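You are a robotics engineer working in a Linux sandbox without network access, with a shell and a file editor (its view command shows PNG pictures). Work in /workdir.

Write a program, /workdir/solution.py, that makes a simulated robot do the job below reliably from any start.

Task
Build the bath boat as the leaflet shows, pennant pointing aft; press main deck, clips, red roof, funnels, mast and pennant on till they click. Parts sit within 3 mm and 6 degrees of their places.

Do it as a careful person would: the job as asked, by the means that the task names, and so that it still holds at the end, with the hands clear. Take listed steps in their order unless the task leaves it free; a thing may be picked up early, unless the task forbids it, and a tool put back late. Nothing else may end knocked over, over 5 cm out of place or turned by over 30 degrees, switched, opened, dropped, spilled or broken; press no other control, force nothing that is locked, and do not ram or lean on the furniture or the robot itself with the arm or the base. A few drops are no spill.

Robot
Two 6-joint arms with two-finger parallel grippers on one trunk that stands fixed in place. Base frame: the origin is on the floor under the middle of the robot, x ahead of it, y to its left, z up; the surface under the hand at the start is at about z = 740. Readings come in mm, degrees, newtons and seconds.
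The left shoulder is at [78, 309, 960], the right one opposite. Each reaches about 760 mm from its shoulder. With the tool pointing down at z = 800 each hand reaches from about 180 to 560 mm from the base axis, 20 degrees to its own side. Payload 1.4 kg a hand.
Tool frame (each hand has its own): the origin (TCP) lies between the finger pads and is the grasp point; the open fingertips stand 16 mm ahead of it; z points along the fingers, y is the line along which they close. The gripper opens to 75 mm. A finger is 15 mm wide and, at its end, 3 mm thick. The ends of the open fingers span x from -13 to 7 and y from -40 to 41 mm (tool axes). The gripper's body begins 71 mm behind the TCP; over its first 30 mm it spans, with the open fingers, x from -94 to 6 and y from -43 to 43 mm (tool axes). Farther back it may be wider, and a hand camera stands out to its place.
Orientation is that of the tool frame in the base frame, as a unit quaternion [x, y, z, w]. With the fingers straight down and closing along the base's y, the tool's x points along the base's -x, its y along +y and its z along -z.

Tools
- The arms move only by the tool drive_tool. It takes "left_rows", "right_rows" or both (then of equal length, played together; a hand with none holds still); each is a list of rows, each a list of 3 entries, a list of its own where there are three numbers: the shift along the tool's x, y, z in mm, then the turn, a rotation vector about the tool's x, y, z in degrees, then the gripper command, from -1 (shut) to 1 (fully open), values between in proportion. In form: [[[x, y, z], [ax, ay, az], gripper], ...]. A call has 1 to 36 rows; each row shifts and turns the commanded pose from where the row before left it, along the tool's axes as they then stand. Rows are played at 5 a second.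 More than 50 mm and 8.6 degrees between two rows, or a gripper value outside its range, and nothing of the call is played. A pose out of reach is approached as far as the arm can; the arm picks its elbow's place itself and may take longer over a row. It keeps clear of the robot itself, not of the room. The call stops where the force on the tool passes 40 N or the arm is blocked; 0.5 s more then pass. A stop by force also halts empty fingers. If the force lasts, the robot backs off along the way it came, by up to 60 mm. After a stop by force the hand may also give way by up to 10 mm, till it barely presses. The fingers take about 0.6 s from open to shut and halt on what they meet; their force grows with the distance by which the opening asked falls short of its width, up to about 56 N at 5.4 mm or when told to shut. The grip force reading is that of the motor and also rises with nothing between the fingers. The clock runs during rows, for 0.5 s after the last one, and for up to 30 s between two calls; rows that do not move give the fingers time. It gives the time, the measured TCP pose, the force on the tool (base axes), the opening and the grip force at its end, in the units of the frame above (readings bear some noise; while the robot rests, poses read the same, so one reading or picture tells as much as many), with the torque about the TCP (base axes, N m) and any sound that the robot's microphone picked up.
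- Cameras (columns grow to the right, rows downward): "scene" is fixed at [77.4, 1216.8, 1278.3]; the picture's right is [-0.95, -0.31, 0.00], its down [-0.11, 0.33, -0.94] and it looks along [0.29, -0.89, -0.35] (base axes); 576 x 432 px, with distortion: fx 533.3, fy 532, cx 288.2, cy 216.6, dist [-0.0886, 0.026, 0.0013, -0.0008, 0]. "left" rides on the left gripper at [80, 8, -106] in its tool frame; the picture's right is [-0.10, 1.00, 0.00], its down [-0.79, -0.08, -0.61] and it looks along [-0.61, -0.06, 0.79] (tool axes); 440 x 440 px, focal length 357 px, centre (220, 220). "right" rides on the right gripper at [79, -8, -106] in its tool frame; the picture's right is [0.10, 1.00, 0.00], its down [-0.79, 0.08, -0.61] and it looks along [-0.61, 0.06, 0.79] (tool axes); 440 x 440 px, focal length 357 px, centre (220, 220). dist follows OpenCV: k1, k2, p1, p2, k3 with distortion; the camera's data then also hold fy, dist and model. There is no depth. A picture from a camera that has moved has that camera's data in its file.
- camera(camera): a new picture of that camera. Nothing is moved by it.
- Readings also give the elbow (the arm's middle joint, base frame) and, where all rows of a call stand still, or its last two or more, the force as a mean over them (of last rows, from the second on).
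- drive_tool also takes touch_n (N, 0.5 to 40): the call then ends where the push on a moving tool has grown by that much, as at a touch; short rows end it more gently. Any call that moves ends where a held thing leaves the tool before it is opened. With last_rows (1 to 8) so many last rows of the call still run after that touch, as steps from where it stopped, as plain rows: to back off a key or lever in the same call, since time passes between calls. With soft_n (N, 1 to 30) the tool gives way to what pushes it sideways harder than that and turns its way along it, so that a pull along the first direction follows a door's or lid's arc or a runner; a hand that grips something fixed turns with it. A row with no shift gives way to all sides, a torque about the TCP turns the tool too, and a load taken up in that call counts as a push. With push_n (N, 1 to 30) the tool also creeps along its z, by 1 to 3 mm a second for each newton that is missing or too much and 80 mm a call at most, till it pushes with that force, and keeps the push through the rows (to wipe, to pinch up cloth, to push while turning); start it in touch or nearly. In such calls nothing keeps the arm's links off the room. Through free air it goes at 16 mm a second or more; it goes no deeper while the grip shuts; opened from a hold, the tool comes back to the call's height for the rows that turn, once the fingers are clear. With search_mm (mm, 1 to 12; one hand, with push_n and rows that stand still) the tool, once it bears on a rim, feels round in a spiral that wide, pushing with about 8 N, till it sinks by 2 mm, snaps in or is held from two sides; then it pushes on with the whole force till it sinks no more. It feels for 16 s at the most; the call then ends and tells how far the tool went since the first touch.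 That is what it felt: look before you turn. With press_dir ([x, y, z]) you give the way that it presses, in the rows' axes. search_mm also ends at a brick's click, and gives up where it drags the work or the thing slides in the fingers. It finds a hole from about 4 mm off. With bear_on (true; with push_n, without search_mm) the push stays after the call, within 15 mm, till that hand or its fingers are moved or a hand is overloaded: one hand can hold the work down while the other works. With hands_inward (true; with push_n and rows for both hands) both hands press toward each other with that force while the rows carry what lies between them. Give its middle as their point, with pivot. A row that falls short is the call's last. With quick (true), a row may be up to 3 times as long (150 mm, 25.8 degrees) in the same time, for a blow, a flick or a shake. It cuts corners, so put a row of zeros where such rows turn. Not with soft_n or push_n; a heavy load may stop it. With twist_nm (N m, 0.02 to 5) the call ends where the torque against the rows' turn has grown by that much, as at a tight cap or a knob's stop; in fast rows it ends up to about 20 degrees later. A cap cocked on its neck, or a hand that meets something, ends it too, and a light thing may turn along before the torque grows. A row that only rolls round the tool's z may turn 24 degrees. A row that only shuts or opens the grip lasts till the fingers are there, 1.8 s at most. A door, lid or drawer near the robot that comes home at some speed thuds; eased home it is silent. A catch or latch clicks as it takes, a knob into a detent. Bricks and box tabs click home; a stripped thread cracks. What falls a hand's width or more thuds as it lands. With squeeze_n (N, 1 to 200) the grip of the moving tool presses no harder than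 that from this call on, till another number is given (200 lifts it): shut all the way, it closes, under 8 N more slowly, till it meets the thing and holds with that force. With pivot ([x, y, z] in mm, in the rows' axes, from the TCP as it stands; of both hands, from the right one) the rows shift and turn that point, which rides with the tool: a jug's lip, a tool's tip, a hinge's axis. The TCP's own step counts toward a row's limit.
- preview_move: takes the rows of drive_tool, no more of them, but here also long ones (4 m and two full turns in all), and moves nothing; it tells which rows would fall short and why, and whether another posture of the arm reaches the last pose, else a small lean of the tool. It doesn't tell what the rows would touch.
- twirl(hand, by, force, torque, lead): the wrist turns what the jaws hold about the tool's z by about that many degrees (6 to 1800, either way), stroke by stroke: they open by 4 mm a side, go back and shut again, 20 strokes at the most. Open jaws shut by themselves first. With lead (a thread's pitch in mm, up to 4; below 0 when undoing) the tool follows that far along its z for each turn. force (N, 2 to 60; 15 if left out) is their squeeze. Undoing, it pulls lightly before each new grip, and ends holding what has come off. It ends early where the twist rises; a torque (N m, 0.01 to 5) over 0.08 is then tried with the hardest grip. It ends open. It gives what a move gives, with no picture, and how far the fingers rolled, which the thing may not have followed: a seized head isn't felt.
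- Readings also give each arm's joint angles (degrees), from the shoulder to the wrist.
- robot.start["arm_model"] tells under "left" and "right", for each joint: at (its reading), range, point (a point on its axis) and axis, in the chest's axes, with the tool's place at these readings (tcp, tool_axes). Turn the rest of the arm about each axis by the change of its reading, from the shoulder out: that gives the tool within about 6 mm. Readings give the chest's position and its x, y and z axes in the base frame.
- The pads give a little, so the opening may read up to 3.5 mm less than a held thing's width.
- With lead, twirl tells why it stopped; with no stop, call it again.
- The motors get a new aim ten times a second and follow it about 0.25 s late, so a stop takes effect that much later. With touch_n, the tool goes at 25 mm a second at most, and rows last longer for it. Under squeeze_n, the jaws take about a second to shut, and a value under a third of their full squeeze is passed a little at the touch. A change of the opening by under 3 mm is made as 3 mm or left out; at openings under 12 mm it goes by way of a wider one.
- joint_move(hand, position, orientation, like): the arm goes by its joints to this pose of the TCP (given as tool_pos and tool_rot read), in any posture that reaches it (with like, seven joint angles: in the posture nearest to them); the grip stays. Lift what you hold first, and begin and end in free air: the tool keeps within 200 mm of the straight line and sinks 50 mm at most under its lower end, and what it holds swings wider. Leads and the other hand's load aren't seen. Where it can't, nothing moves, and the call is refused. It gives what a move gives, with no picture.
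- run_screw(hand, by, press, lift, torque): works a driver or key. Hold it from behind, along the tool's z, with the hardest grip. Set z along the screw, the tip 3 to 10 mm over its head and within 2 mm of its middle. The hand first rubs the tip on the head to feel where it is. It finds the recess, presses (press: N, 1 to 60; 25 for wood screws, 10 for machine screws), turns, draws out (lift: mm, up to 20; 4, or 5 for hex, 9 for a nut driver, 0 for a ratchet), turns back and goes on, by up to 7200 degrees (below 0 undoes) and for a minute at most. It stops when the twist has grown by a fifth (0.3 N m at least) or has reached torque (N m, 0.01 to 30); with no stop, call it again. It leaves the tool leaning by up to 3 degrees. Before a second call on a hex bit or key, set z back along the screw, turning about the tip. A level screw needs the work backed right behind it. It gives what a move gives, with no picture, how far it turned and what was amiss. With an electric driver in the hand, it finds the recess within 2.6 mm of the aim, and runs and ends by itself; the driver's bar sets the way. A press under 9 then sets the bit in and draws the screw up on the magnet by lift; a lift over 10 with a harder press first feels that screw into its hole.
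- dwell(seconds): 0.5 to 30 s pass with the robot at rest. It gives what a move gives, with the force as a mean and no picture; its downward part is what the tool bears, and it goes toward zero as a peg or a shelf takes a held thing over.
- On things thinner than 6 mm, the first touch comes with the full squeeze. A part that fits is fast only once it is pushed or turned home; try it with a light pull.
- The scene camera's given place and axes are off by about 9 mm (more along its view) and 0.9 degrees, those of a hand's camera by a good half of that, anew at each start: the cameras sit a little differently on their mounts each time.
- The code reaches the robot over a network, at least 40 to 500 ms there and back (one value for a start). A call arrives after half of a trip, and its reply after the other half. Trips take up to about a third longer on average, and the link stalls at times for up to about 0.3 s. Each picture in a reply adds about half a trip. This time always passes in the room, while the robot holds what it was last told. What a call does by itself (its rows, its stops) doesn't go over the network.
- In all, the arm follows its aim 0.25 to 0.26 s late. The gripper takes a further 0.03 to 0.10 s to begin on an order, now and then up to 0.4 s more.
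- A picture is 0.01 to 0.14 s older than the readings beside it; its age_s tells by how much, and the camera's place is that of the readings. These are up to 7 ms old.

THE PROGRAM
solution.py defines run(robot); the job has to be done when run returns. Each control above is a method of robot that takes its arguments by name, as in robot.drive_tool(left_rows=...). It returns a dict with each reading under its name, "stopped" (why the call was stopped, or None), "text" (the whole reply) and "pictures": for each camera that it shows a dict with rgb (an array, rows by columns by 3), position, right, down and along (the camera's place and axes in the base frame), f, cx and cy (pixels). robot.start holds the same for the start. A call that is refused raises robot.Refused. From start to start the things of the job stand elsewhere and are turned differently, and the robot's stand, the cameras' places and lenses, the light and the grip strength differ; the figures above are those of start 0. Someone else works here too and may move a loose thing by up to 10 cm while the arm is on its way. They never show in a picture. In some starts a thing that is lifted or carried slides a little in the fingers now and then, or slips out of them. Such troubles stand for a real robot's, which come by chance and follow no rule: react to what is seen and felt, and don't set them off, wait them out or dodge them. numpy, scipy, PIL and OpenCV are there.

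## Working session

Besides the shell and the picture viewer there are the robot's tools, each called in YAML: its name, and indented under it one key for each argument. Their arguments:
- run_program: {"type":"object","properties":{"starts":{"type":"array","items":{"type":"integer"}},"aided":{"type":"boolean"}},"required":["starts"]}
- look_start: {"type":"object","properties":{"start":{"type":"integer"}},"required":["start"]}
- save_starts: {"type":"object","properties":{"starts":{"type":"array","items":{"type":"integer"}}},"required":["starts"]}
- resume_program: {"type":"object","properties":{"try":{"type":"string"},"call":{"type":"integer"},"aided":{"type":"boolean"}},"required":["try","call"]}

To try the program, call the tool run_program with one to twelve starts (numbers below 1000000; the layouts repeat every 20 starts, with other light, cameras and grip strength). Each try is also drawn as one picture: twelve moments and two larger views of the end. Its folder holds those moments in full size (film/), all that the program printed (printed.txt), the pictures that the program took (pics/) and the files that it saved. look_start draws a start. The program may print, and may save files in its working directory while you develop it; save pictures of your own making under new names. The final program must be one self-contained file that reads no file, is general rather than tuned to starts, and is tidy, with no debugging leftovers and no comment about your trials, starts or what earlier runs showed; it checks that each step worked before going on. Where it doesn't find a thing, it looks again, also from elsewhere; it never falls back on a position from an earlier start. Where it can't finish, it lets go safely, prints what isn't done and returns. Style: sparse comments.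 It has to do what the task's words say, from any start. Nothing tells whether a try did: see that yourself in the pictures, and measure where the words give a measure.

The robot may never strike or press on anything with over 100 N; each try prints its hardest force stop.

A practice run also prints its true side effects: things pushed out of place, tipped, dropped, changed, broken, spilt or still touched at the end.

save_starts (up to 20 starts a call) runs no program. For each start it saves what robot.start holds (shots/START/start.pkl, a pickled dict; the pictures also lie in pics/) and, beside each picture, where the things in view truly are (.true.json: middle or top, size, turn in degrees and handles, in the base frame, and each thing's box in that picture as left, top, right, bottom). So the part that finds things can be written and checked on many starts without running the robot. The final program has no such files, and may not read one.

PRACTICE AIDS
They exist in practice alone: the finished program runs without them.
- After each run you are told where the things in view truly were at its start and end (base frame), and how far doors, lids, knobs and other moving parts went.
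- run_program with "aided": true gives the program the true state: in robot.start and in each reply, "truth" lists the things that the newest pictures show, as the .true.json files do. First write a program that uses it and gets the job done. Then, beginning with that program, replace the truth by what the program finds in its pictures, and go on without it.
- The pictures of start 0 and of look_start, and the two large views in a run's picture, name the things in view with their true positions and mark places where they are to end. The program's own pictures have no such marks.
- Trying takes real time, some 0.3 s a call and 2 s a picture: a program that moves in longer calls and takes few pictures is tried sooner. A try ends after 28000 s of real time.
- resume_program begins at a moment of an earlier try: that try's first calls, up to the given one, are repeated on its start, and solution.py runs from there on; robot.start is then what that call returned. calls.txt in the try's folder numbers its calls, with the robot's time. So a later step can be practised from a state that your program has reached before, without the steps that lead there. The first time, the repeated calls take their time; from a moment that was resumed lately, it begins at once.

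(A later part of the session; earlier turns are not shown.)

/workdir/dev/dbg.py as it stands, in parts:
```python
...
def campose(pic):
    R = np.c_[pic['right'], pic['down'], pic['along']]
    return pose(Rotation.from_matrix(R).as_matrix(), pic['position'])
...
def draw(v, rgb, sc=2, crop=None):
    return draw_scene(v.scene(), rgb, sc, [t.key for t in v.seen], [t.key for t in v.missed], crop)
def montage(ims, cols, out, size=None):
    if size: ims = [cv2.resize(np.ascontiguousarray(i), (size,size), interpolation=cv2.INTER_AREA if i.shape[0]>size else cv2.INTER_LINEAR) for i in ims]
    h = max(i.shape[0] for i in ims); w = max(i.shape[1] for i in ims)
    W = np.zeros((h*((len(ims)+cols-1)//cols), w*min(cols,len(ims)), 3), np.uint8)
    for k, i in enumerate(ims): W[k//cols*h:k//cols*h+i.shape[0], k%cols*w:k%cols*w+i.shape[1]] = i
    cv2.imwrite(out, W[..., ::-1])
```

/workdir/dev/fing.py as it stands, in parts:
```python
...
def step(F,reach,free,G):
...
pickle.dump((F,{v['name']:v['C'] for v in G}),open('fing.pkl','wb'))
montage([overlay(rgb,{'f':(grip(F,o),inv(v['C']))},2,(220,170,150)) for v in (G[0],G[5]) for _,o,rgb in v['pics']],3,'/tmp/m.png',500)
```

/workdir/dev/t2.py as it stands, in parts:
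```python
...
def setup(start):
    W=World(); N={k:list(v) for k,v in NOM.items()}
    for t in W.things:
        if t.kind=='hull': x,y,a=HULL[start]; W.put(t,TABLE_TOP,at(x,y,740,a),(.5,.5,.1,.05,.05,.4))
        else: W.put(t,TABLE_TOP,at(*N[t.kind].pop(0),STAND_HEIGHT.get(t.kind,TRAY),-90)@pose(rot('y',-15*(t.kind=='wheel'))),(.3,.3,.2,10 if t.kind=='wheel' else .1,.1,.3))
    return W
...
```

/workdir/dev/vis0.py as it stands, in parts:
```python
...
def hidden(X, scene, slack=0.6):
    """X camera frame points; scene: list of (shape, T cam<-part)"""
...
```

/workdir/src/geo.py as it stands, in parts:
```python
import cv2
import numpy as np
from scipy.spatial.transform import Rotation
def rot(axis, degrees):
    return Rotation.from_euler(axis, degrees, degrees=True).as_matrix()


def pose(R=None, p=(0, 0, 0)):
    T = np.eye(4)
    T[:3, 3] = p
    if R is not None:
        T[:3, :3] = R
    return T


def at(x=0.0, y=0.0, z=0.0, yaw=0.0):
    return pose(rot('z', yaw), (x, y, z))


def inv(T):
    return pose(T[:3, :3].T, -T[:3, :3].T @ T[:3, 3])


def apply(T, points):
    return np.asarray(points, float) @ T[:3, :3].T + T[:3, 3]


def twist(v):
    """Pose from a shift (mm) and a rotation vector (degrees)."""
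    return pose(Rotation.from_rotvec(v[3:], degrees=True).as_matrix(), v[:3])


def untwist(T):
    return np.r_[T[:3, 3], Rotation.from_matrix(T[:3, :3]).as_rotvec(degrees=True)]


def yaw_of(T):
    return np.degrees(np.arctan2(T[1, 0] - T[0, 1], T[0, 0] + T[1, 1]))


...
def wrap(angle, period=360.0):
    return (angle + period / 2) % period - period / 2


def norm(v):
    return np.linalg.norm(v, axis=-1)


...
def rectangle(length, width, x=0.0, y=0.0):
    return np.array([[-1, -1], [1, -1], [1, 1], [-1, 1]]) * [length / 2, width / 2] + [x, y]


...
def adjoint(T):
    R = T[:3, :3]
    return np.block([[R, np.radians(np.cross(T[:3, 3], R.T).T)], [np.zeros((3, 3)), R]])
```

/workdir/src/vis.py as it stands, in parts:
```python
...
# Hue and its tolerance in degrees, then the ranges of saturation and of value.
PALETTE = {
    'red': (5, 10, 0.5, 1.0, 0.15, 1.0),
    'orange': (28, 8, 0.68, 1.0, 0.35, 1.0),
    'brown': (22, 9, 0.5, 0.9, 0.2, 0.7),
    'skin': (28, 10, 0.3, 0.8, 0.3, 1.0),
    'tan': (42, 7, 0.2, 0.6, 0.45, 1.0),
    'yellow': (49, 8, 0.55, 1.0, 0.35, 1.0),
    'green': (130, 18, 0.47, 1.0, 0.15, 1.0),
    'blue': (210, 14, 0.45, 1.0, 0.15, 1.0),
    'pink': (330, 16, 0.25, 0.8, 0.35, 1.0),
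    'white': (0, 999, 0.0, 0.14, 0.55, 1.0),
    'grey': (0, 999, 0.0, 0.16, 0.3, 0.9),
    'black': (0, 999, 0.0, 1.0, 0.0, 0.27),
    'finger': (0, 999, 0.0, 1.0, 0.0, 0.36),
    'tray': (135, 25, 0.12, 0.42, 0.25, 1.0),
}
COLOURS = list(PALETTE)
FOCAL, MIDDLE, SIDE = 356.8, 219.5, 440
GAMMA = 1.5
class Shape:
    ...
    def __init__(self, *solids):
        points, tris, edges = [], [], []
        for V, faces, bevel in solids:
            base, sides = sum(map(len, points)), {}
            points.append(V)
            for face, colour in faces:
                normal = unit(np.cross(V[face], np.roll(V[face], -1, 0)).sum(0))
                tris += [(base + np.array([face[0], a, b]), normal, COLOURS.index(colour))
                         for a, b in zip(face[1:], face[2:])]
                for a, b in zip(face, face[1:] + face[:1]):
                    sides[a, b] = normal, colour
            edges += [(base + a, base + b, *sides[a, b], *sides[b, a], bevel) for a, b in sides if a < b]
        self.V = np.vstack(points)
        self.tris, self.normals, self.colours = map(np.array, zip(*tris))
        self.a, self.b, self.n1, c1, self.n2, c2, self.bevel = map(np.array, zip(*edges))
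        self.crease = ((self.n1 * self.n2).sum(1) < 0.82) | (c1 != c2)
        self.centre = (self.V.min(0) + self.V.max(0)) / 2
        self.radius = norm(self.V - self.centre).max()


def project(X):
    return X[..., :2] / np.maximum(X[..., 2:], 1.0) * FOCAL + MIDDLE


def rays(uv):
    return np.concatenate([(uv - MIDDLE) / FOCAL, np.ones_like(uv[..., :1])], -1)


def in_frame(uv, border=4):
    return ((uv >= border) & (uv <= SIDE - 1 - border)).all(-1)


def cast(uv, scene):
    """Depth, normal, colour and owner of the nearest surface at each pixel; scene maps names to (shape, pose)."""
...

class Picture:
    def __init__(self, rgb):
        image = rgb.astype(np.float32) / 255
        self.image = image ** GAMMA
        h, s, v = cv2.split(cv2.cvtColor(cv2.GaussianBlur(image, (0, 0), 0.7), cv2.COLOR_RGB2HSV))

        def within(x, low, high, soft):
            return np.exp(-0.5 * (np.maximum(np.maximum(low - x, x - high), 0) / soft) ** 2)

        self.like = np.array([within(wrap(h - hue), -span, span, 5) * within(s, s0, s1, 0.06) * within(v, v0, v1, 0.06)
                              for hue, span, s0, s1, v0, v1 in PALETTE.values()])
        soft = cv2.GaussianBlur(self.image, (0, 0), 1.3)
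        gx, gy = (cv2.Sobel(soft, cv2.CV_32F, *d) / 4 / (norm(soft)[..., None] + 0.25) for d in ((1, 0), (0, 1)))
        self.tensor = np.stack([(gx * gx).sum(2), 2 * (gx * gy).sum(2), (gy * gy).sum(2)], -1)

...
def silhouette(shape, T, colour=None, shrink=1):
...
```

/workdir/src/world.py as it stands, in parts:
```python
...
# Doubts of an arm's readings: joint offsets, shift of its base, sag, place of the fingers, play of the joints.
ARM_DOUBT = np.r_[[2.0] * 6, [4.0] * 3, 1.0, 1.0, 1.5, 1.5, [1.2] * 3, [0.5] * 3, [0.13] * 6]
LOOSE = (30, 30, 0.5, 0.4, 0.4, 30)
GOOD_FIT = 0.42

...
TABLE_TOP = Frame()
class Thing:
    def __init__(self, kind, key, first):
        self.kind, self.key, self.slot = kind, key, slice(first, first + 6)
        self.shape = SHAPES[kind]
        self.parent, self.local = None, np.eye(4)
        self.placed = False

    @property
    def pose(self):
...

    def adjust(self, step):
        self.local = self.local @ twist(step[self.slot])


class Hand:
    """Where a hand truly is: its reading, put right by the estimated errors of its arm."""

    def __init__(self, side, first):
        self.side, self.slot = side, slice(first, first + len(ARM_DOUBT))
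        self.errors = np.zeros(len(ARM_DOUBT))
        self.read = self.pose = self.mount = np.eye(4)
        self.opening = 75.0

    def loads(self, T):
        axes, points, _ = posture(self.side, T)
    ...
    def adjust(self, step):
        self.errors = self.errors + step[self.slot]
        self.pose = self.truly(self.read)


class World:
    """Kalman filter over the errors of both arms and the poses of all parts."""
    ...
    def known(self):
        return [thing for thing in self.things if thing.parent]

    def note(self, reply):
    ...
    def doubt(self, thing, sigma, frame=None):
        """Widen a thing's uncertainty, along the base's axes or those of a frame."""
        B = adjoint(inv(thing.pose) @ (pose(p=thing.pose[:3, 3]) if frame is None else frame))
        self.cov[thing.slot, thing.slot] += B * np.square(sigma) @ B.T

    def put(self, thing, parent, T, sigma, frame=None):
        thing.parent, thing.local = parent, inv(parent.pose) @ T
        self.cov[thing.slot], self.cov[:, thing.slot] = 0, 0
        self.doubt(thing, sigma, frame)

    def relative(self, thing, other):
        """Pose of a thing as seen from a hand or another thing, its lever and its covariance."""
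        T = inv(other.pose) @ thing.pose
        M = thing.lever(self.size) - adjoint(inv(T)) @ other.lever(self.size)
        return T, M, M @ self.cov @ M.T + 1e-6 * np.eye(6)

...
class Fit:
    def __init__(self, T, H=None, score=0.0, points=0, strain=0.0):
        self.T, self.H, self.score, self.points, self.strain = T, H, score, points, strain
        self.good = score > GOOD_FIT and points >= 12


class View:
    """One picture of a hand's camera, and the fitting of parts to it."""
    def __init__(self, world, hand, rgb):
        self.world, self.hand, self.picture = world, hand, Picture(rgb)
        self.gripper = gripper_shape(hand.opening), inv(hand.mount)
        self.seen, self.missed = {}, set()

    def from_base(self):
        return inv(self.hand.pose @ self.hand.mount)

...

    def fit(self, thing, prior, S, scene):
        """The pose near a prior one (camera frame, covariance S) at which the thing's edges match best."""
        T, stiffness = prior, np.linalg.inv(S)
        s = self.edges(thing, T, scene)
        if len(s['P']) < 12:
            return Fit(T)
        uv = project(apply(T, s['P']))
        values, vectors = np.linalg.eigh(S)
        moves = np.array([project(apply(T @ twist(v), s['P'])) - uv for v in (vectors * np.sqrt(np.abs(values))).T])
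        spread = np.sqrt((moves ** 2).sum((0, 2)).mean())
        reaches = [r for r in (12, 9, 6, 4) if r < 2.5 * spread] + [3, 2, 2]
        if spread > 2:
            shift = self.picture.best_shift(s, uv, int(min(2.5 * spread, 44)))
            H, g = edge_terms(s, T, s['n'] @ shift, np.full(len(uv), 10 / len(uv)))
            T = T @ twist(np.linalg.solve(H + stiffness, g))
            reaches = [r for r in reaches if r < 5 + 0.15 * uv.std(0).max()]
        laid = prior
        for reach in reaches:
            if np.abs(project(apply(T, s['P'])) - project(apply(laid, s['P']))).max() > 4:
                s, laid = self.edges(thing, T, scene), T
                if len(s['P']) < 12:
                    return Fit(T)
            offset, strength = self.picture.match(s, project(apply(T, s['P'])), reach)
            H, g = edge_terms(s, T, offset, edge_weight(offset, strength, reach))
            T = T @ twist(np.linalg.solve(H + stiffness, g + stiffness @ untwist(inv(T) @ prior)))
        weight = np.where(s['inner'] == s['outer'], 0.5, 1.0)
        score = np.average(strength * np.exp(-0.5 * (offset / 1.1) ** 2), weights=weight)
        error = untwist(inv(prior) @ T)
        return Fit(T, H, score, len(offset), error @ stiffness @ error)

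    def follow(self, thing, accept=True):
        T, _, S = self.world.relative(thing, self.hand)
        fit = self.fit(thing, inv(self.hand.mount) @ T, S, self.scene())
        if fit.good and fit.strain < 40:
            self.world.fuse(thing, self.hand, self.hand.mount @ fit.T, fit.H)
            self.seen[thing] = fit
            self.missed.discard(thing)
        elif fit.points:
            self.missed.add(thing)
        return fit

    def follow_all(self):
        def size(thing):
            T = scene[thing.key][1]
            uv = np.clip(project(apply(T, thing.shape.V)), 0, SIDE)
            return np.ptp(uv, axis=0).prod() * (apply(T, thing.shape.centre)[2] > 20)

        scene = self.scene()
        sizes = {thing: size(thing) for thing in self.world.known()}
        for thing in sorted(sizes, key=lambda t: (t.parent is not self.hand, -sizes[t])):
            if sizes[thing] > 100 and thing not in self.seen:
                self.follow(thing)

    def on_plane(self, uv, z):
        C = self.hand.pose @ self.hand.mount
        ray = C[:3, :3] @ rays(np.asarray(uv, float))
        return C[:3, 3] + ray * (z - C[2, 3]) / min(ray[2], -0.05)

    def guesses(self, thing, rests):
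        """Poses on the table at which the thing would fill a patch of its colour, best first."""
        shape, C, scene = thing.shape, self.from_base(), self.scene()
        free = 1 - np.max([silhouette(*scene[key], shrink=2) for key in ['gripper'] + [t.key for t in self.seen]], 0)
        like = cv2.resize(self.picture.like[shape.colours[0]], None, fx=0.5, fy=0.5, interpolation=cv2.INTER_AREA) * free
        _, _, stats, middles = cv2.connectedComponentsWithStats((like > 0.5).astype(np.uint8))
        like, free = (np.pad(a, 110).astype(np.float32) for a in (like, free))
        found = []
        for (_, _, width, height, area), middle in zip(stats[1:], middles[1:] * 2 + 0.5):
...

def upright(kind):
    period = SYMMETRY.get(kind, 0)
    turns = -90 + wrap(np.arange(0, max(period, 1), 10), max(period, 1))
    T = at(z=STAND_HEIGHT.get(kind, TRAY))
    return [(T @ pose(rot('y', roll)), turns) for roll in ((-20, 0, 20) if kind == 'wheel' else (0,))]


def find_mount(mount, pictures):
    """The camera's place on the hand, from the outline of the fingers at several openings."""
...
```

```bash
cd /workdir/dev; export OMP_NUM_THREADS=1 OPENBLAS_NUM_THREADS=1; cat > t4.py <<'E'
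import sys; sys.path.insert(0,'../src')
import pickle
from dbg import *
np.set_printoptions(precision=2,suppress=True,linewidth=220)
D=pickle.load(open('t3.pkl','rb')); A=[];Cc=[];Wt=[];Up=[]
for k,v in D.items():
    px=np.vstack([d['px'] for d in v]); col=np.concatenate([d['col'] for d in v])
    t=px[col==COLOURS.index('tray')]; warm=np.median(np.log((t[:,0]+2)/(t[:,2]+2)))+.04
    A.append(px*np.exp([-warm/2,0,warm/2])); Cc.append(col); Wt.append(1/np.bincount(col,minlength=21)[col]); Up.append(np.concatenate([d['up'] for d in v]))
A=np.vstack(A).astype(np.float32)/255;Cc=np.concatenate(Cc);Up=np.concatenate(Up)
hsv=cv2.cvtColor(A[None],cv2.COLOR_RGB2HSV)[0]
img=np.full((4*250,4*370,3),255,np.uint8)
for n,name in enumerate(COLOURS+['wood']):
    c=20 if name=='wood' else n; x=hsv[Cc==c]; h0=PALETTE.get(name,(30,))[0]; q=[2,10,50,90,98]
    print(name.ljust(7),len(x),(np.percentile(wrap(x[:,0]-h0),q)+h0).round(),np.percentile(x[:,1],q),np.percentile(x[:,2],q))
    x=x[np.random.permutation(len(x))[:4000]]; ox,oy=n%4*370,n//4*250
    for off,u in((0,x[:,2]*180),(185,np.clip(wrap(x[:,0]-h0)*2+90,0,180))): img[(oy+240-x[:,1]*220).astype(int),(ox+off+u).astype(int)]=0; cv2.rectangle(img,(ox+off,oy+20),(ox+off+180,oy+240),(200,0,0))
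    cv2.putText(img,f'{name} S-V | S-H({h0}+-45)',(ox+5,oy+14),0,.5,(0,0,200))
cv2.imwrite('/tmp/m.png',img)
E
python3 t4.py
```

```text
red     157387 [ 1.  3.  5.  8. 12.] [0.34 0.64 0.8  0.92 0.96] [0.22 0.36 0.6  0.81 0.9 ]
orange  3665 [19. 22. 27. 32. 35.] [0.38 0.57 0.72 0.79 0.83] [0.27 0.37 0.72 0.89 0.95]
brown   4523 [21. 23. 26. 31. 35.] [0.42 0.57 0.64 0.72 0.78] [0.15 0.2  0.31 0.46 0.55]
skin    97 [24. 25. 30. 32. 36.] [0.31 0.34 0.52 0.64 0.68] [0.28 0.3  0.54 0.73 0.77]
tan     70783 [32. 36. 40. 54. 86.] [0.08 0.14 0.22 0.4  0.5 ] [0.5  0.61 0.86 0.97 0.99]
yellow  24860 [37. 40. 48. 53. 93.] [0.23 0.51 0.7  0.84 0.93] [0.22 0.35 0.64 0.88 0.97]
green   9169 [118. 124. 134. 139. 142.] [0.15 0.27 0.42 0.55 0.59] [0.2  0.28 0.58 0.84 0.96]
blue    14733 [207. 209. 213. 217. 218.] [0.44 0.54 0.64 0.77 0.88] [0.2  0.32 0.69 0.83 0.88]
pink    1397 [326. 329. 339. 346. 351.] [0.23 0.32 0.5  0.59 0.63] [0.23 0.3  0.57 0.87 0.97]
white   58508 [-172. -160.  -10.  124.  168.] [0.01 0.01 0.03 0.16 0.55] [0.3  0.54 0.83 1.   1.02]
grey    9298 [-169. -152.   -4.  141.  172.] [0.01 0.02 0.03 0.15 0.26] [0.32 0.41 0.69 0.95 1.04]
black   10936 [-165. -111.   49.  145.  167.] [0.01 0.02 0.07 0.35 0.49] [0.01 0.05 0.18 0.36 0.56]
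finger  149506 [-4. 15. 31. 47. 62.] [0.05 0.09 0.22 0.39 0.5 ] [0.08 0.11 0.19 0.27 0.32]
tray    318213 [116. 124. 132. 139. 143.] [0.1  0.12 0.18 0.23 0.25] [0.28 0.42 0.64 0.79 0.86]
wood    253415 [22. 26. 34. 41. 47.] [0.2  0.24 0.33 0.49 0.58] [0.34 0.49 0.74 0.88 0.95]
```

View /tmp/m.png

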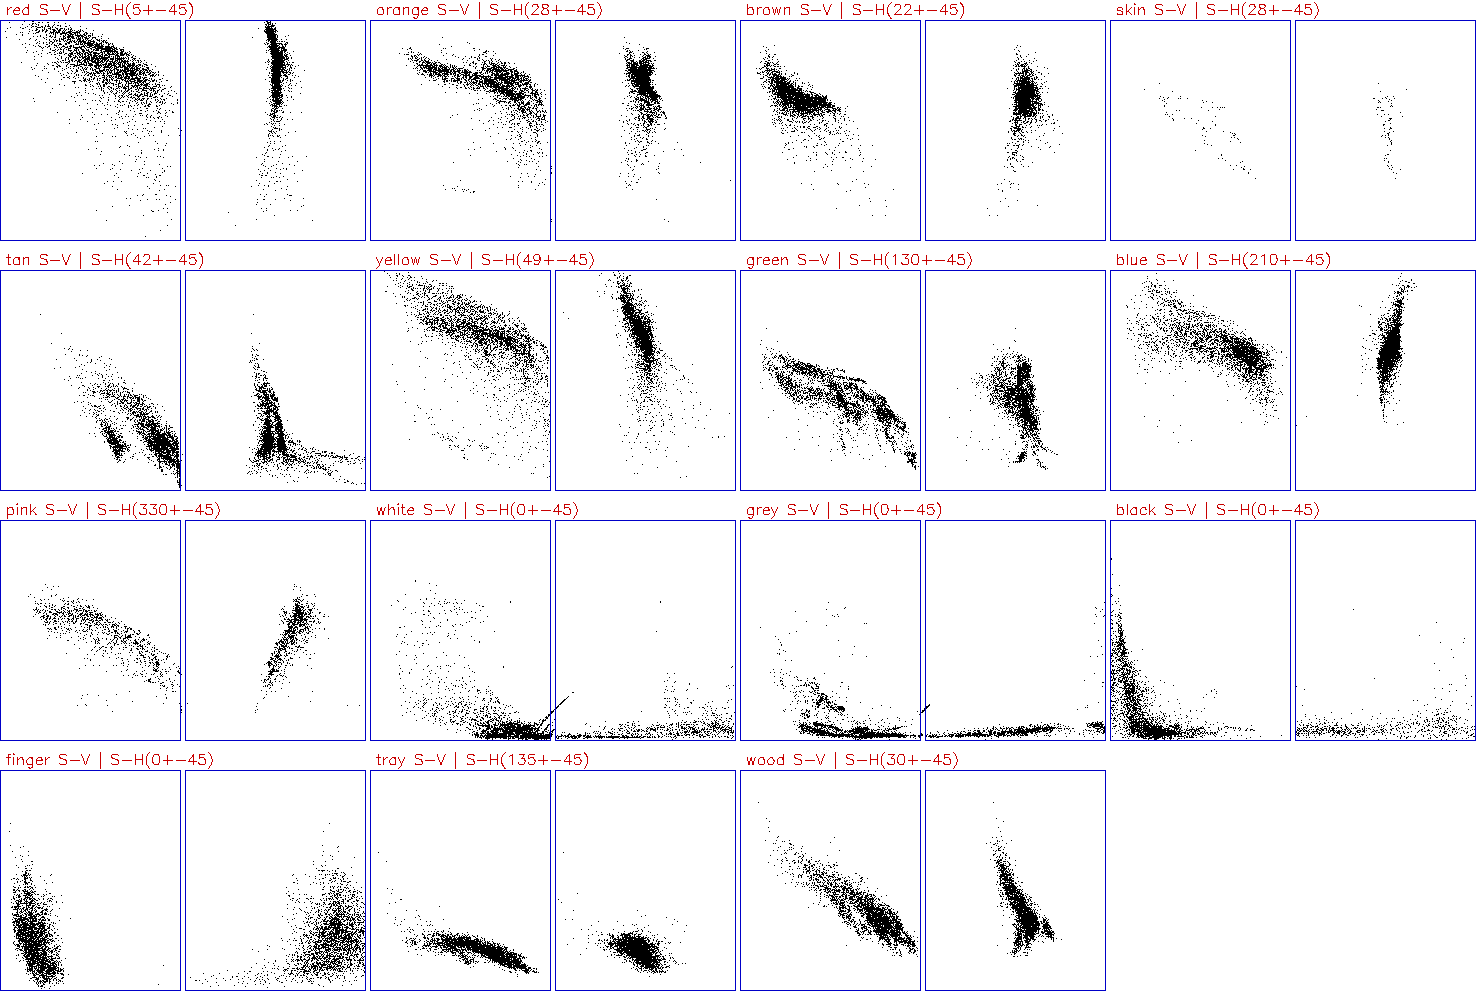

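```bash
cd /workdir/dev; export OMP_NUM_THREADS=1 OPENBLAS_NUM_THREADS=1; python3 - <<'E'
s=open('t4.py').read()
s=s.replace("A.append(px*np.exp([-warm/2,0,warm/2]))","A.append(px*np.exp(np.array([-warm/2,0,warm/2])*(1-(px.min(1,keepdims=True)/255)**10)))")
s=s.replace("hsv=cv2.cvtColor(A[None],cv2.COLOR_RGB2HSV)[0]","A=np.minimum(A,1);hsv=cv2.cvtColor(((A+.02)/(1.2-A))[None],cv2.COLOR_RGB2HSV)[0];hsv[:,2]=A.max(1)")
open('t4.py','w').write(s)
E
python3 t4.py
```

```text
red     157387 [1. 2. 3. 5. 9.] [0.58 0.79 0.88 0.92 0.93] [0.22 0.36 0.6  0.81 0.9 ]
orange  3665 [11. 12. 18. 24. 27.] [0.67 0.79 0.84 0.89 0.9 ] [0.27 0.37 0.72 0.89 0.95]
brown   4523 [17. 19. 23. 29. 33.] [0.52 0.62 0.68 0.72 0.74] [0.15 0.2  0.31 0.46 0.55]
skin    97 [18. 20. 24. 28. 33.] [0.53 0.55 0.65 0.72 0.75] [0.28 0.3  0.54 0.73 0.77]
tan     70783 [26. 29. 36. 51. 85.] [0.29 0.36 0.51 0.62 0.67] [0.5  0.61 0.86 0.97 0.99]
yellow  24860 [29. 33. 40. 48. 96.] [0.36 0.74 0.83 0.89 0.91] [0.22 0.35 0.64 0.88 0.97]
green   9169 [118. 124. 130. 134. 138.] [0.39 0.48 0.58 0.64 0.68] [0.2  0.28 0.58 0.84 0.96]
blue    14733 [210. 217. 221. 224. 225.] [0.64 0.71 0.79 0.84 0.87] [0.2  0.32 0.69 0.83 0.88]
pink    1397 [334. 338. 344. 348. 352.] [0.49 0.56 0.65 0.7  0.72] [0.23 0.3  0.57 0.87 0.97]
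white   58508 [-176. -154.   15.  143.  176.] [0.   0.02 0.1  0.25 0.61] [0.3  0.54 0.83 1.   1.  ]
grey    9298 [-170.  -98.    8.  156.  176.] [0.01 0.03 0.07 0.25 0.33] [0.32 0.41 0.69 0.95 1.  ]
black   10936 [-165. -112.   49.  145.  167.] [0.01 0.03 0.08 0.28 0.37] [0.01 0.05 0.18 0.36 0.56]
finger  149506 [-4. 14. 30. 47. 62.] [0.05 0.1  0.23 0.38 0.48] [0.08 0.11 0.19 0.27 0.32]
tray    318213 [116. 124. 130. 136. 141.] [0.22 0.26 0.31 0.35 0.37] [0.28 0.42 0.64 0.79 0.86]
wood    253415 [19. 21. 28. 34. 43.] [0.45 0.5  0.57 0.63 0.66] [0.34 0.49 0.74 0.88 0.95]
```

View /tmp/m.png

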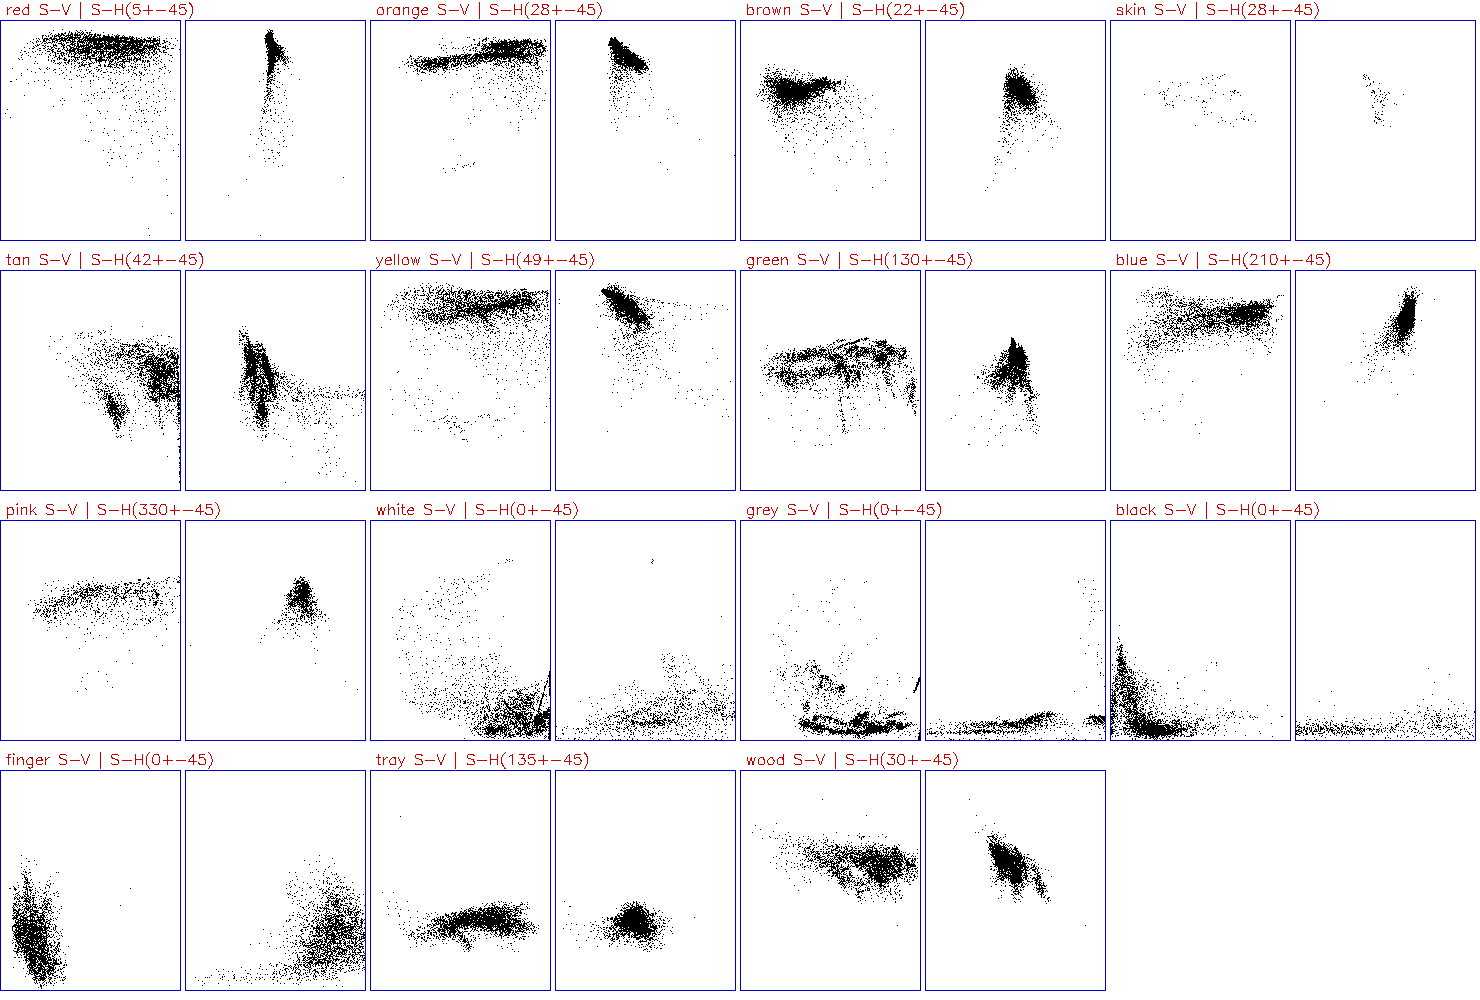

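```bash
cd /workdir/src; export OMP_NUM_THREADS=1 OPENBLAS_NUM_THREADS=1; python3 - <<'E'
import re
s=open('vis.py').read()
a=s.index("PALETTE = {"); b=s.index("COLOURS = list")
s=s[:a]+"""PALETTE = {
    'red': (5, 6, 0.68, 1.0, 0.1, 1.0),
    'orange': (27, 6, 0.76, 1.0, 0.25, 1.0),
    'brown': (26, 7, 0.62, 0.78, 0.12, 0.58),
    'skin': (29, 7, 0.5, 0.76, 0.25, 1.0),
    'tan': (45, 12, 0.32, 0.68, 0.42, 1.0),
    'yellow': (47, 8, 0.7, 1.0, 0.2, 1.0),
    'green': (131, 14, 0.47, 0.8, 0.12, 1.0),
    'blue': (213, 11, 0.6, 1.0, 0.12, 1.0),
    'pink': (338, 12, 0.48, 0.78, 0.2, 1.0),
    'white': (0, 180, 0.0, 0.25, 0.48, 1.0),
    'grey': (0, 180, 0.0, 0.22, 0.3, 1.0),
    'black': (0, 180, 0.0, 0.4, 0.0, 0.3),
    'finger': (0, 180, 0.0, 1.0, 0.0, 0.34),
    'tray': (130, 16, 0.24, 0.4, 0.25, 1.0),
}
"""+s[b:]
a=s.index("class Picture:"); b=s.index("        soft = cv2.GaussianBlur")
s=s[:a]+'''def hsv(image):
    """Hue, value, and a saturation that is freed of the camera's tone curve."""
    top, low = image.max(2), image.min(2)
    return cv2.cvtColor(image, cv2.COLOR_RGB2HSV)[..., 0], 1 - (low + 0.02) * (1.2 - top) / (1.2 - low) / (top + 0.02), top


def warmth_of(rgb):
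    """Log ratios of red to blue on the pale green trays: their median tells the colour cast."""
    image = cv2.GaussianBlur(rgb.astype(np.float32) / 255, (0, 0), 1.5)[::4, ::4].copy()
    h, s, v = hsv(image)
    tray = image[(abs(h - 125) < 45) & (abs(s - 0.32) < 0.13) & (abs(v - 0.6) < 0.28)]
    return np.log(tray[:, 0] / tray[:, 2]) + 0.04


class Picture:
    def __init__(self, rgb, warmth=0.0):
        image = rgb.astype(np.float32) / 255
        self.image = image ** GAMMA
        image = cv2.GaussianBlur(image, (0, 0), 0.7)
        gains = np.exp(np.float32([-0.5, 0, 0.5]) * np.float32(warmth) * (1 - image.min(2, keepdims=True) ** 10))
        h, s, v = hsv(np.minimum(image * gains, 1))

        def within(x, low, high, soft):
            return np.exp(-0.5 * (np.maximum(np.maximum(low - x, x - high), 0) / soft) ** 2)

        self.like = np.array([within(wrap(h - hue), -span, span, 4) * within(s, s0, s1, 0.045) * within(v, v0, v1, 0.06)
                              for hue, span, s0, s1, v0, v1 in PALETTE.values()])
        self.like[[COLOURS.index('white'), COLOURS.index('grey')]] *= 1 - 0.8 * self.like[-1]
'''+s[b:]
open('vis.py','w').write(s)

s=open('world.py').read()
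s=s.replace("ARM_DOUBT = np.r_[[2.0] * 6, [4.0] * 3, 1.0, 1.0, 1.5, 1.5, [1.2] * 3, [0.5] * 3, [0.13] * 6]",
"ARM_DOUBT = np.r_[0.6, 1.0, 1.0, 2.5, 1.5, 2.0, 8.0, 3.0, 3.0, 0.7, 0.7, 1.2, 1.5, [1.0] * 3, [0.4] * 3, [0.13] * 6]")
s=s.replace("        self.opening = 75.0\n","        self.opening = 75.0\n        self.warmth = np.zeros(1)\n")
s=s.replace("""        self.world, self.hand, self.picture = world, hand, Picture(rgb)
""","""        if len(hand.warmth) < 20000:
            hand.warmth = np.r_[hand.warmth, warmth_of(rgb)]
        self.world, self.hand, self.picture = world, hand, Picture(rgb, np.median(hand.warmth))
""")
s=s.replace("        self.placed = False\n","        self.placed = False\n        self.credit = 0\n")
s=s.replace("    def follow(self, thing, accept=True):","    def follow(self, thing):")
s=s.replace("""            self.missed.discard(thing)
        elif fit.points:
            self.missed.add(thing)
""","""            self.missed.discard(thing)
            thing.credit = min(thing.credit + 1, 2)
        elif fit.points and self.share(thing, fit.T) > 0.6:
            self.missed.add(thing)
            thing.credit -= 1
""")
s=s.replace("""    def follow_all(self):""","""    def share(self, thing, T):
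        \"\"\"The part of a thing that lies in the picture and is not hidden.\"\"\"
        X = apply(T, thing.shape.skin[::len(thing.shape.skin) // 60])
        uv = project(X)
        depth = cast(uv, {key: item for key, item in self.scene().items() if key != thing.key})[0]
        return (in_frame(uv) & (depth > X[:, 2] - 2)).mean()

    def follow_all(self):""")
a=s.index("    def guesses(self"); b=s.index("def upright(kind)")
s=s[:a]+'''    def guesses(self, thing, rests, free):
        """Poses on the table at which the thing would fill a patch of its colour, best first."""
        shape, C = thing.shape, self.from_base()
        like = cv2.resize(self.picture.like[shape.colours[0]], None, fx=0.5, fy=0.5, interpolation=cv2.INTER_AREA) * free
        _, _, stats, middles = cv2.connectedComponentsWithStats((like > 0.5).astype(np.uint8))
        like, free = (np.pad(a, 110).astype(np.float32) for a in (like, free))
        found = []
        for area, middle in zip(stats[1:, 4], middles[1:] * 2 + 0.5):
            for rest, turns in rests if area > 12 else ():
                centre = apply(rest, shape.centre)
                spot = self.on_plane(middle, centre[2])
                across = shape.radius * FOCAL / 2 / apply(C, spot)[2]
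                in_reach = spot[0] > 150 and np.hypot(spot[0] - 60, abs(spot[1]) - 300) < 625 + shape.radius
                for yaw in turns if in_reach and 0.08 < area / across ** 2 < 8 else ():
                    T = at(*spot, yaw) @ at(*-centre) @ rest
                    mask = silhouette(shape, C @ T, shape.colours[0], 2)
                    x, y, w, h = cv2.boundingRect(mask)
                    inside = np.pad(mask[y:y + h, x:x + w], 3)
                    around = cv2.dilate(inside, np.ones((7, 7), np.uint8)) - inside
                    m = int(min(0.5 * across + 2, 100))
                    window = np.s_[y + 107 - m:y + 113 + h + m, x + 107 - m:x + 113 + w + m]
                    hit, shown, spill = (cv2.matchTemplate(a[window], b.astype(np.float32), cv2.TM_CCORR)
                                         for a, b in ((like, inside), (free, inside), (like, around)))
                    score = hit / (np.maximum(shown, 0.5 * inside.sum()) + spill + 0.3 * np.maximum(area - hit, 1))
                    dy, dx = np.unravel_index(score.argmax(), score.shape)
                    moved = self.on_plane(middle + 2 * np.array([dx - m, dy - m]), centre[2])
                    found.append((score.max(), pose(p=moved - spot) @ T))
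        best = []
        for score, T in sorted(found, key=lambda f: -f[0]):
            if score > 0.4 and all(np.abs(untwist(inv(T) @ other)).max() > 25 for other in best):
                best.append(T)
        return best[:5]

    def search(self, things):
        """Look for loose things anywhere in the picture; where two claim one spot, the better fit wins."""
        keys = [thing.key for thing in things]
        scene = {key: item for key, item in self.scene().items() if key not in keys}
        free = 1 - np.max([silhouette(*item, shrink=2) for item in scene.values()], 0)
        C, claims = self.from_base(), []
        for thing in {thing.kind: thing for thing in things}.values():
            for guess in self.guesses(thing, upright(thing.kind), free):
                B = adjoint(inv(guess) @ pose(p=guess[:3, 3]))
                fit = self.fit(thing, C @ guess, B * np.square([4, 4, 3, 1.5, 1.5, 7]) @ B.T, scene)
                if fit.score > SURE_FIT and fit.points >= 25 and self.share(thing, fit.T) > 0.4:
                    claims.append((fit.score, thing.kind, guess, inv(C) @ fit.T))
        for _, kind, guess, T in sorted(claims, key=lambda claim: -claim[0]):
            rivals = [thing for thing in things if thing.kind == kind and thing not in self.seen]
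            skin = apply(T, SHAPES[kind].skin[::7])
            if not rivals or any(other.covers(skin).mean() > 0.2 for other in self.seen):
                continue
            thing = min(rivals, key=lambda t: norm(t.pose[:3, 3] - T[:3, 3]) if t.parent else 150)
            before = thing.parent, thing.local, thing.credit, self.world.cov.copy()
            spot = self.on_plane(project(apply(C, T[:3, 3])), guess[2, 3])
            self.world.put(thing, TABLE_TOP, pose(rot('z', yaw_of(T @ inv(guess))) @ guess[:3, :3], spot), LOOSE)
            if kind == 'wheel':
                self.world.doubt(thing, (0, 0, 0, 0, 10, 0), thing.pose)
            thing.credit = 0
            if not self.follow(thing, (3, 3, 3, 3, 3, 3)).good:
                thing.parent, thing.local, thing.credit, self.world.cov = before


'''+s[b:]
s=s.replace("    def follow(self, thing):\n        T, _, S = self.world.relative(thing, self.hand)\n        fit = self.fit(thing, inv(self.hand.mount) @ T, S, self.scene())",
"    def follow(self, thing, near=False):\n        T, _, S = self.world.relative(thing, self.hand)\n        fit = self.fit(thing, inv(self.hand.mount) @ T, S, self.scene(), near)")
s=s.replace("self.follow(thing, (3, 3, 3, 3, 3, 3))","self.follow(thing, near=True)")
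s=s.replace("    def fit(self, thing, prior, S, scene):","    def fit(self, thing, prior, S, scene, near=False):")
s=s.replace("        spread = np.sqrt((moves ** 2).sum((0, 2)).mean())","        spread = 2 if near else np.sqrt((moves ** 2).sum((0, 2)).mean())")
s=s.replace("GOOD_FIT = 0.42","GOOD_FIT, SURE_FIT = 0.42, 0.55")
s=s.replace("""    def adjust(self, step):
        self.local = self.local @ twist(step[self.slot])
""","""    def adjust(self, step):
        self.local = self.local @ twist(step[self.slot])

    def covers(self, points):
        local = apply(inv(self.pose), points)
        return (np.abs(local - self.shape.centre) < np.ptp(self.shape.V, axis=0) / 2 + 1).all(1)
""")
s=s.replace("self.good = score > GOOD_FIT and points >= 12","self.good = score > GOOD_FIT and strain < 40").replace("if fit.good and fit.strain < 40:","if fit.good:")
open('world.py','w').write(s)
s=open('vis.py').read()
s=s.replace("""        self.radius = norm(self.V - self.centre).max()
""","""        self.radius = norm(self.V - self.centre).max()

    @cached_property
    def skin(self):
        \"\"\"Points spread over the surface, about 3 mm apart.\"\"\"
        points = []
        for a, b, c in self.V[self.tris]:
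            n = int(max(norm(b - a), norm(c - a)) / 2) + 2
            u, v = np.meshgrid(np.linspace(0, 1, n), np.linspace(0, 1, n))
            points.append(a + np.c_[u[u + v < 1.001], v[u + v < 1.001]] @ [b - a, c - a])
        points = np.vstack([self.V] + points)
        return points[np.unique(np.round(points / 2.5), axis=0, return_index=True)[1]]
""")
open('vis.py','w').write(s)
s=open('geo.py').read()
s=s.replace("import cv2\n","from functools import cached_property\n\nimport cv2\n",1)
open('geo.py','w').write(s)
E
cd ../dev; cat > t1.py <<'E'
import sys; sys.path.insert(0,'../src')
import pickle,time
from dbg import *
from t2 import setup
np.set_printoptions(precision=1,suppress=True,linewidth=200)
SC={}
for start in map(int,sys.argv[1:]):
    L=pickle.load(open(f'../runs/007_start{start}/log.pkl','rb')); W=World(); ims=[]; t0=time.time(); TW=setup(start)
    def err(t): return min(((norm(t.pose[:3,3]-u.pose[:3,3]),abs(wrap(yaw_of(t.pose)-yaw_of(u.pose),SYMMETRY.get(t.kind,1)))) for u in TW.things if u.kind==t.kind))
    for side,h in W.hands.items():
        ls=[l for l in L if l['tag']=='grip' and l['cam']==side]; W.note(ls[0]['rd'])
        M=inv(h.read)@campose(ls[0]['pic'])
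        h.mount,sc=find_mount(M,[(Picture(l['pic']['rgb']),l['rd'][side+'_opening']) for l in ls])
    for i,l in enumerate(L):
        if l['tag']=='grip' and l['rd'][l['cam']+'_opening']<70: continue
        W.note(l['rd']); h=W.hands[l['cam']]; v=View(W,h,l['pic']['rgb'])
        v.follow_all(); old=set(v.seen)
        v.search([t for t in W.things if not t.parent or t in v.missed])
        for t,f in v.seen.items():
            e=err(t)
            if e[0]>25 or e[1]>8: print(start,i,'FALSE',t.key,t in old,round(f.score,2),f.points,np.array(e),t.pose[:3,3])
            else: SC.setdefault(t.kind,[]).append(f.score)
        if v.missed: print(start,i,'MISS',[t.key for t in v.missed])
        ims.append(draw(v,l['pic']['rgb'],1))
    print(start,'unknown',[t.key for t in W.things if not t.parent],'err',np.array([err(t) for t in W.known()]).max(0),time.time()-t0); montage(ims[:12],4,f'/tmp/m{start}.png',380)
print({k:np.percentile(np.array(v)*100,[5,50]).round().tolist() for k,v in SC.items()})
E
python3 t1.py 0 2 4 9 10
```

```text
0 14 MISS ['wheel 4', 'ballast 2']
0 23 FALSE pennant 18 False 0.69 34 [  2.1 159.4] [ 492.9 -320.2  744.6]
0 24 FALSE pennant 18 True 0.45 132 [  2.5 152.7] [ 492.5 -320.   744.7]
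0 26 MISS ['wheelhouse 10']
0 unknown [] err [5.2 0.9] 12.917231321334839
2 4 FALSE roof 11 False 0.73 43 [506.2   7. ] [632.6 166.  744.6]
2 4 FALSE clip 6 False 0.56 76 [23.6 17.2] [507.8 377.2 747. ]
2 8 MISS ['roof 11']
2 9 FALSE roof 11 False 0.59 161 [453.   6.] [602.8 111.1 744.6]
2 10 FALSE roof 11 False 0.57 150 [471.6   5.9] [550.7 122.1 744.7]
2 10 FALSE wheelhouse 10 False 0.74 37 [515.7   5.1] [696.4 248.2 744.6]
2 11 MISS ['roof 11']
2 12 MISS ['roof 11']
2 13 MISS ['wheelhouse 10', 'roof 11']
2 14 FALSE crown 19 False 0.68 33 [32.2  0.1] [ 472.8 -186.7  744.6]
2 14 MISS ['wheelhouse 10']
2 15 MISS ['roof 11']
2 16 FALSE wheelhouse 10 True 0.61 58 [515.4   5.2] [696.6 247.8 744.6]
2 21 MISS ['roof 11']
2 22 MISS ['wheelhouse 10', 'roof 11']
2 25 FALSE wheelhouse 10 False 0.62 76 [10.9  9.5] [ 634.2 -266.2  744.6]
2 26 FALSE wheelhouse 10 True 0.7 61 [10.7  9. ] [ 634.4 -267.   744.4]
2 27 FALSE wheelhouse 10 True 0.45 179 [13.   8.6] [ 632.5 -268.4  744.4]
2 28 FALSE wheelhouse 10 True 0.51 111 [14.   8.1] [ 631.6 -269.   744.5]
2 unknown [] err [14.6  7.1] 11.545395851135254
4 13 FALSE pennant 18 False 0.83 38 [  6.7 131.1] [ 501.3 -322.1  744.6]
4 24 FALSE pennant 18 True 0.61 115 [  7.3 129.7] [ 502.3 -319.3  744.7]
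4 25 FALSE pennant 18 True 0.55 146 [  7.4 129.8] [ 502.3 -319.1  744.7]
4 26 FALSE pennant 18 True 0.81 54 [  7.4 129.8] [ 502.4 -319.3  744.8]
4 28 FALSE pennant 18 True 0.45 146 [  6.9 129.7] [ 501.8 -319.4  744.8]
4 31 FALSE pennant 18 True 0.57 155 [  6.7 130. ] [ 501.7 -319.3  744.8]
4 33 FALSE pennant 18 True 0.5 160 [  7.  129.9] [ 502.  -319.3  744.8]
4 unknown [] err [  7.5 129.9] 9.408972263336182
9 14 MISS ['motor 1']
9 15 FALSE wheelhouse 10 False 0.63 26 [49.6  0.9] [ 651.4 -314.2  744.6]
9 unknown [] err [7.5 4. ] 11.169404029846191
10 3 FALSE clip 6 False 0.82 24 [10.9 10.9] [520.4 319.9 747. ]
10 3 FALSE crown 19 False 0.62 65 [528.9   0. ] [524.2 378.  744.6]
10 4 MISS ['crown 19']
10 5 FALSE roof 11 False 0.7 74 [400.6   8.8] [552.2  49.7 744.6]
10 5 MISS ['crown 19']
10 6 MISS ['crown 19']
10 7 MISS ['deck 3']
10 8 MISS ['crown 19']
10 9 FALSE wheelhouse 10 False 0.92 30 [520.8   1.7] [716.2 250.9 744.6]
10 9 MISS ['roof 11']
10 10 MISS ['roof 11', 'wheelhouse 10']
10 11 MISS ['roof 11']
10 12 MISS ['roof 11']
10 13 FALSE mast 15 False 0.86 32 [30.9  0.2] [ 574.8 -305.6  744.6]
10 13 FALSE pennant 18 False 0.82 31 [  8.5 172. ] [ 494.4 -328.5  744.6]
10 13 MISS ['roof 11']
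10 14 MISS ['crown 19']
10 15 MISS ['roof 11']
10 16 MISS ['crown 19']
10 20 MISS ['roof 11']
10 21 MISS ['roof 11', 'wheelhouse 10']
10 22 MISS ['roof 11']
10 24 FALSE pennant 18 True 0.43 88 [  4.7 171.7] [ 492.6 -324.1  744.8]
10 24 MISS ['mast 15']
10 25 FALSE pennant 18 True 0.52 107 [  5.  169.5] [ 491.5 -323.6  744.8]
10 26 FALSE pennant 18 True 0.65 43 [  4.9 169.5] [ 491.6 -323.5  744.8]
10 27 FALSE pennant 18 True 0.68 64 [  4.4 169.4] [ 492.1 -323.2  744.7]
10 32 MISS ['roof 11']
10 unknown [] err [534.    8.2] 11.890914678573608
{'motor': [53.0, 72.0], 'cabin': [68.0, 88.0], 'ballast': [56.0, 74.0], 'clip': [47.0, 71.0], 'hull': [66.0, 77.0], 'deck': [58.0, 82.0], 'wheel': [48.0, 57.0], 'crown': [71.0, 88.0], 'funnel': [70.0, 85.0], 'green sailor': [62.0, 72.0], 'sun deck': [78.0, 88.0], 'orange sailor': [61.0, 73.0], 'blue sailor': [60.0, 72.0], 'life ring': [71.0, 80.0], 'mast': [61.0, 80.0], 'pennant': [59.0, 80.0], 'wheelhouse': [52.0, 80.0], 'roof': [82.0, 91.0]}
```

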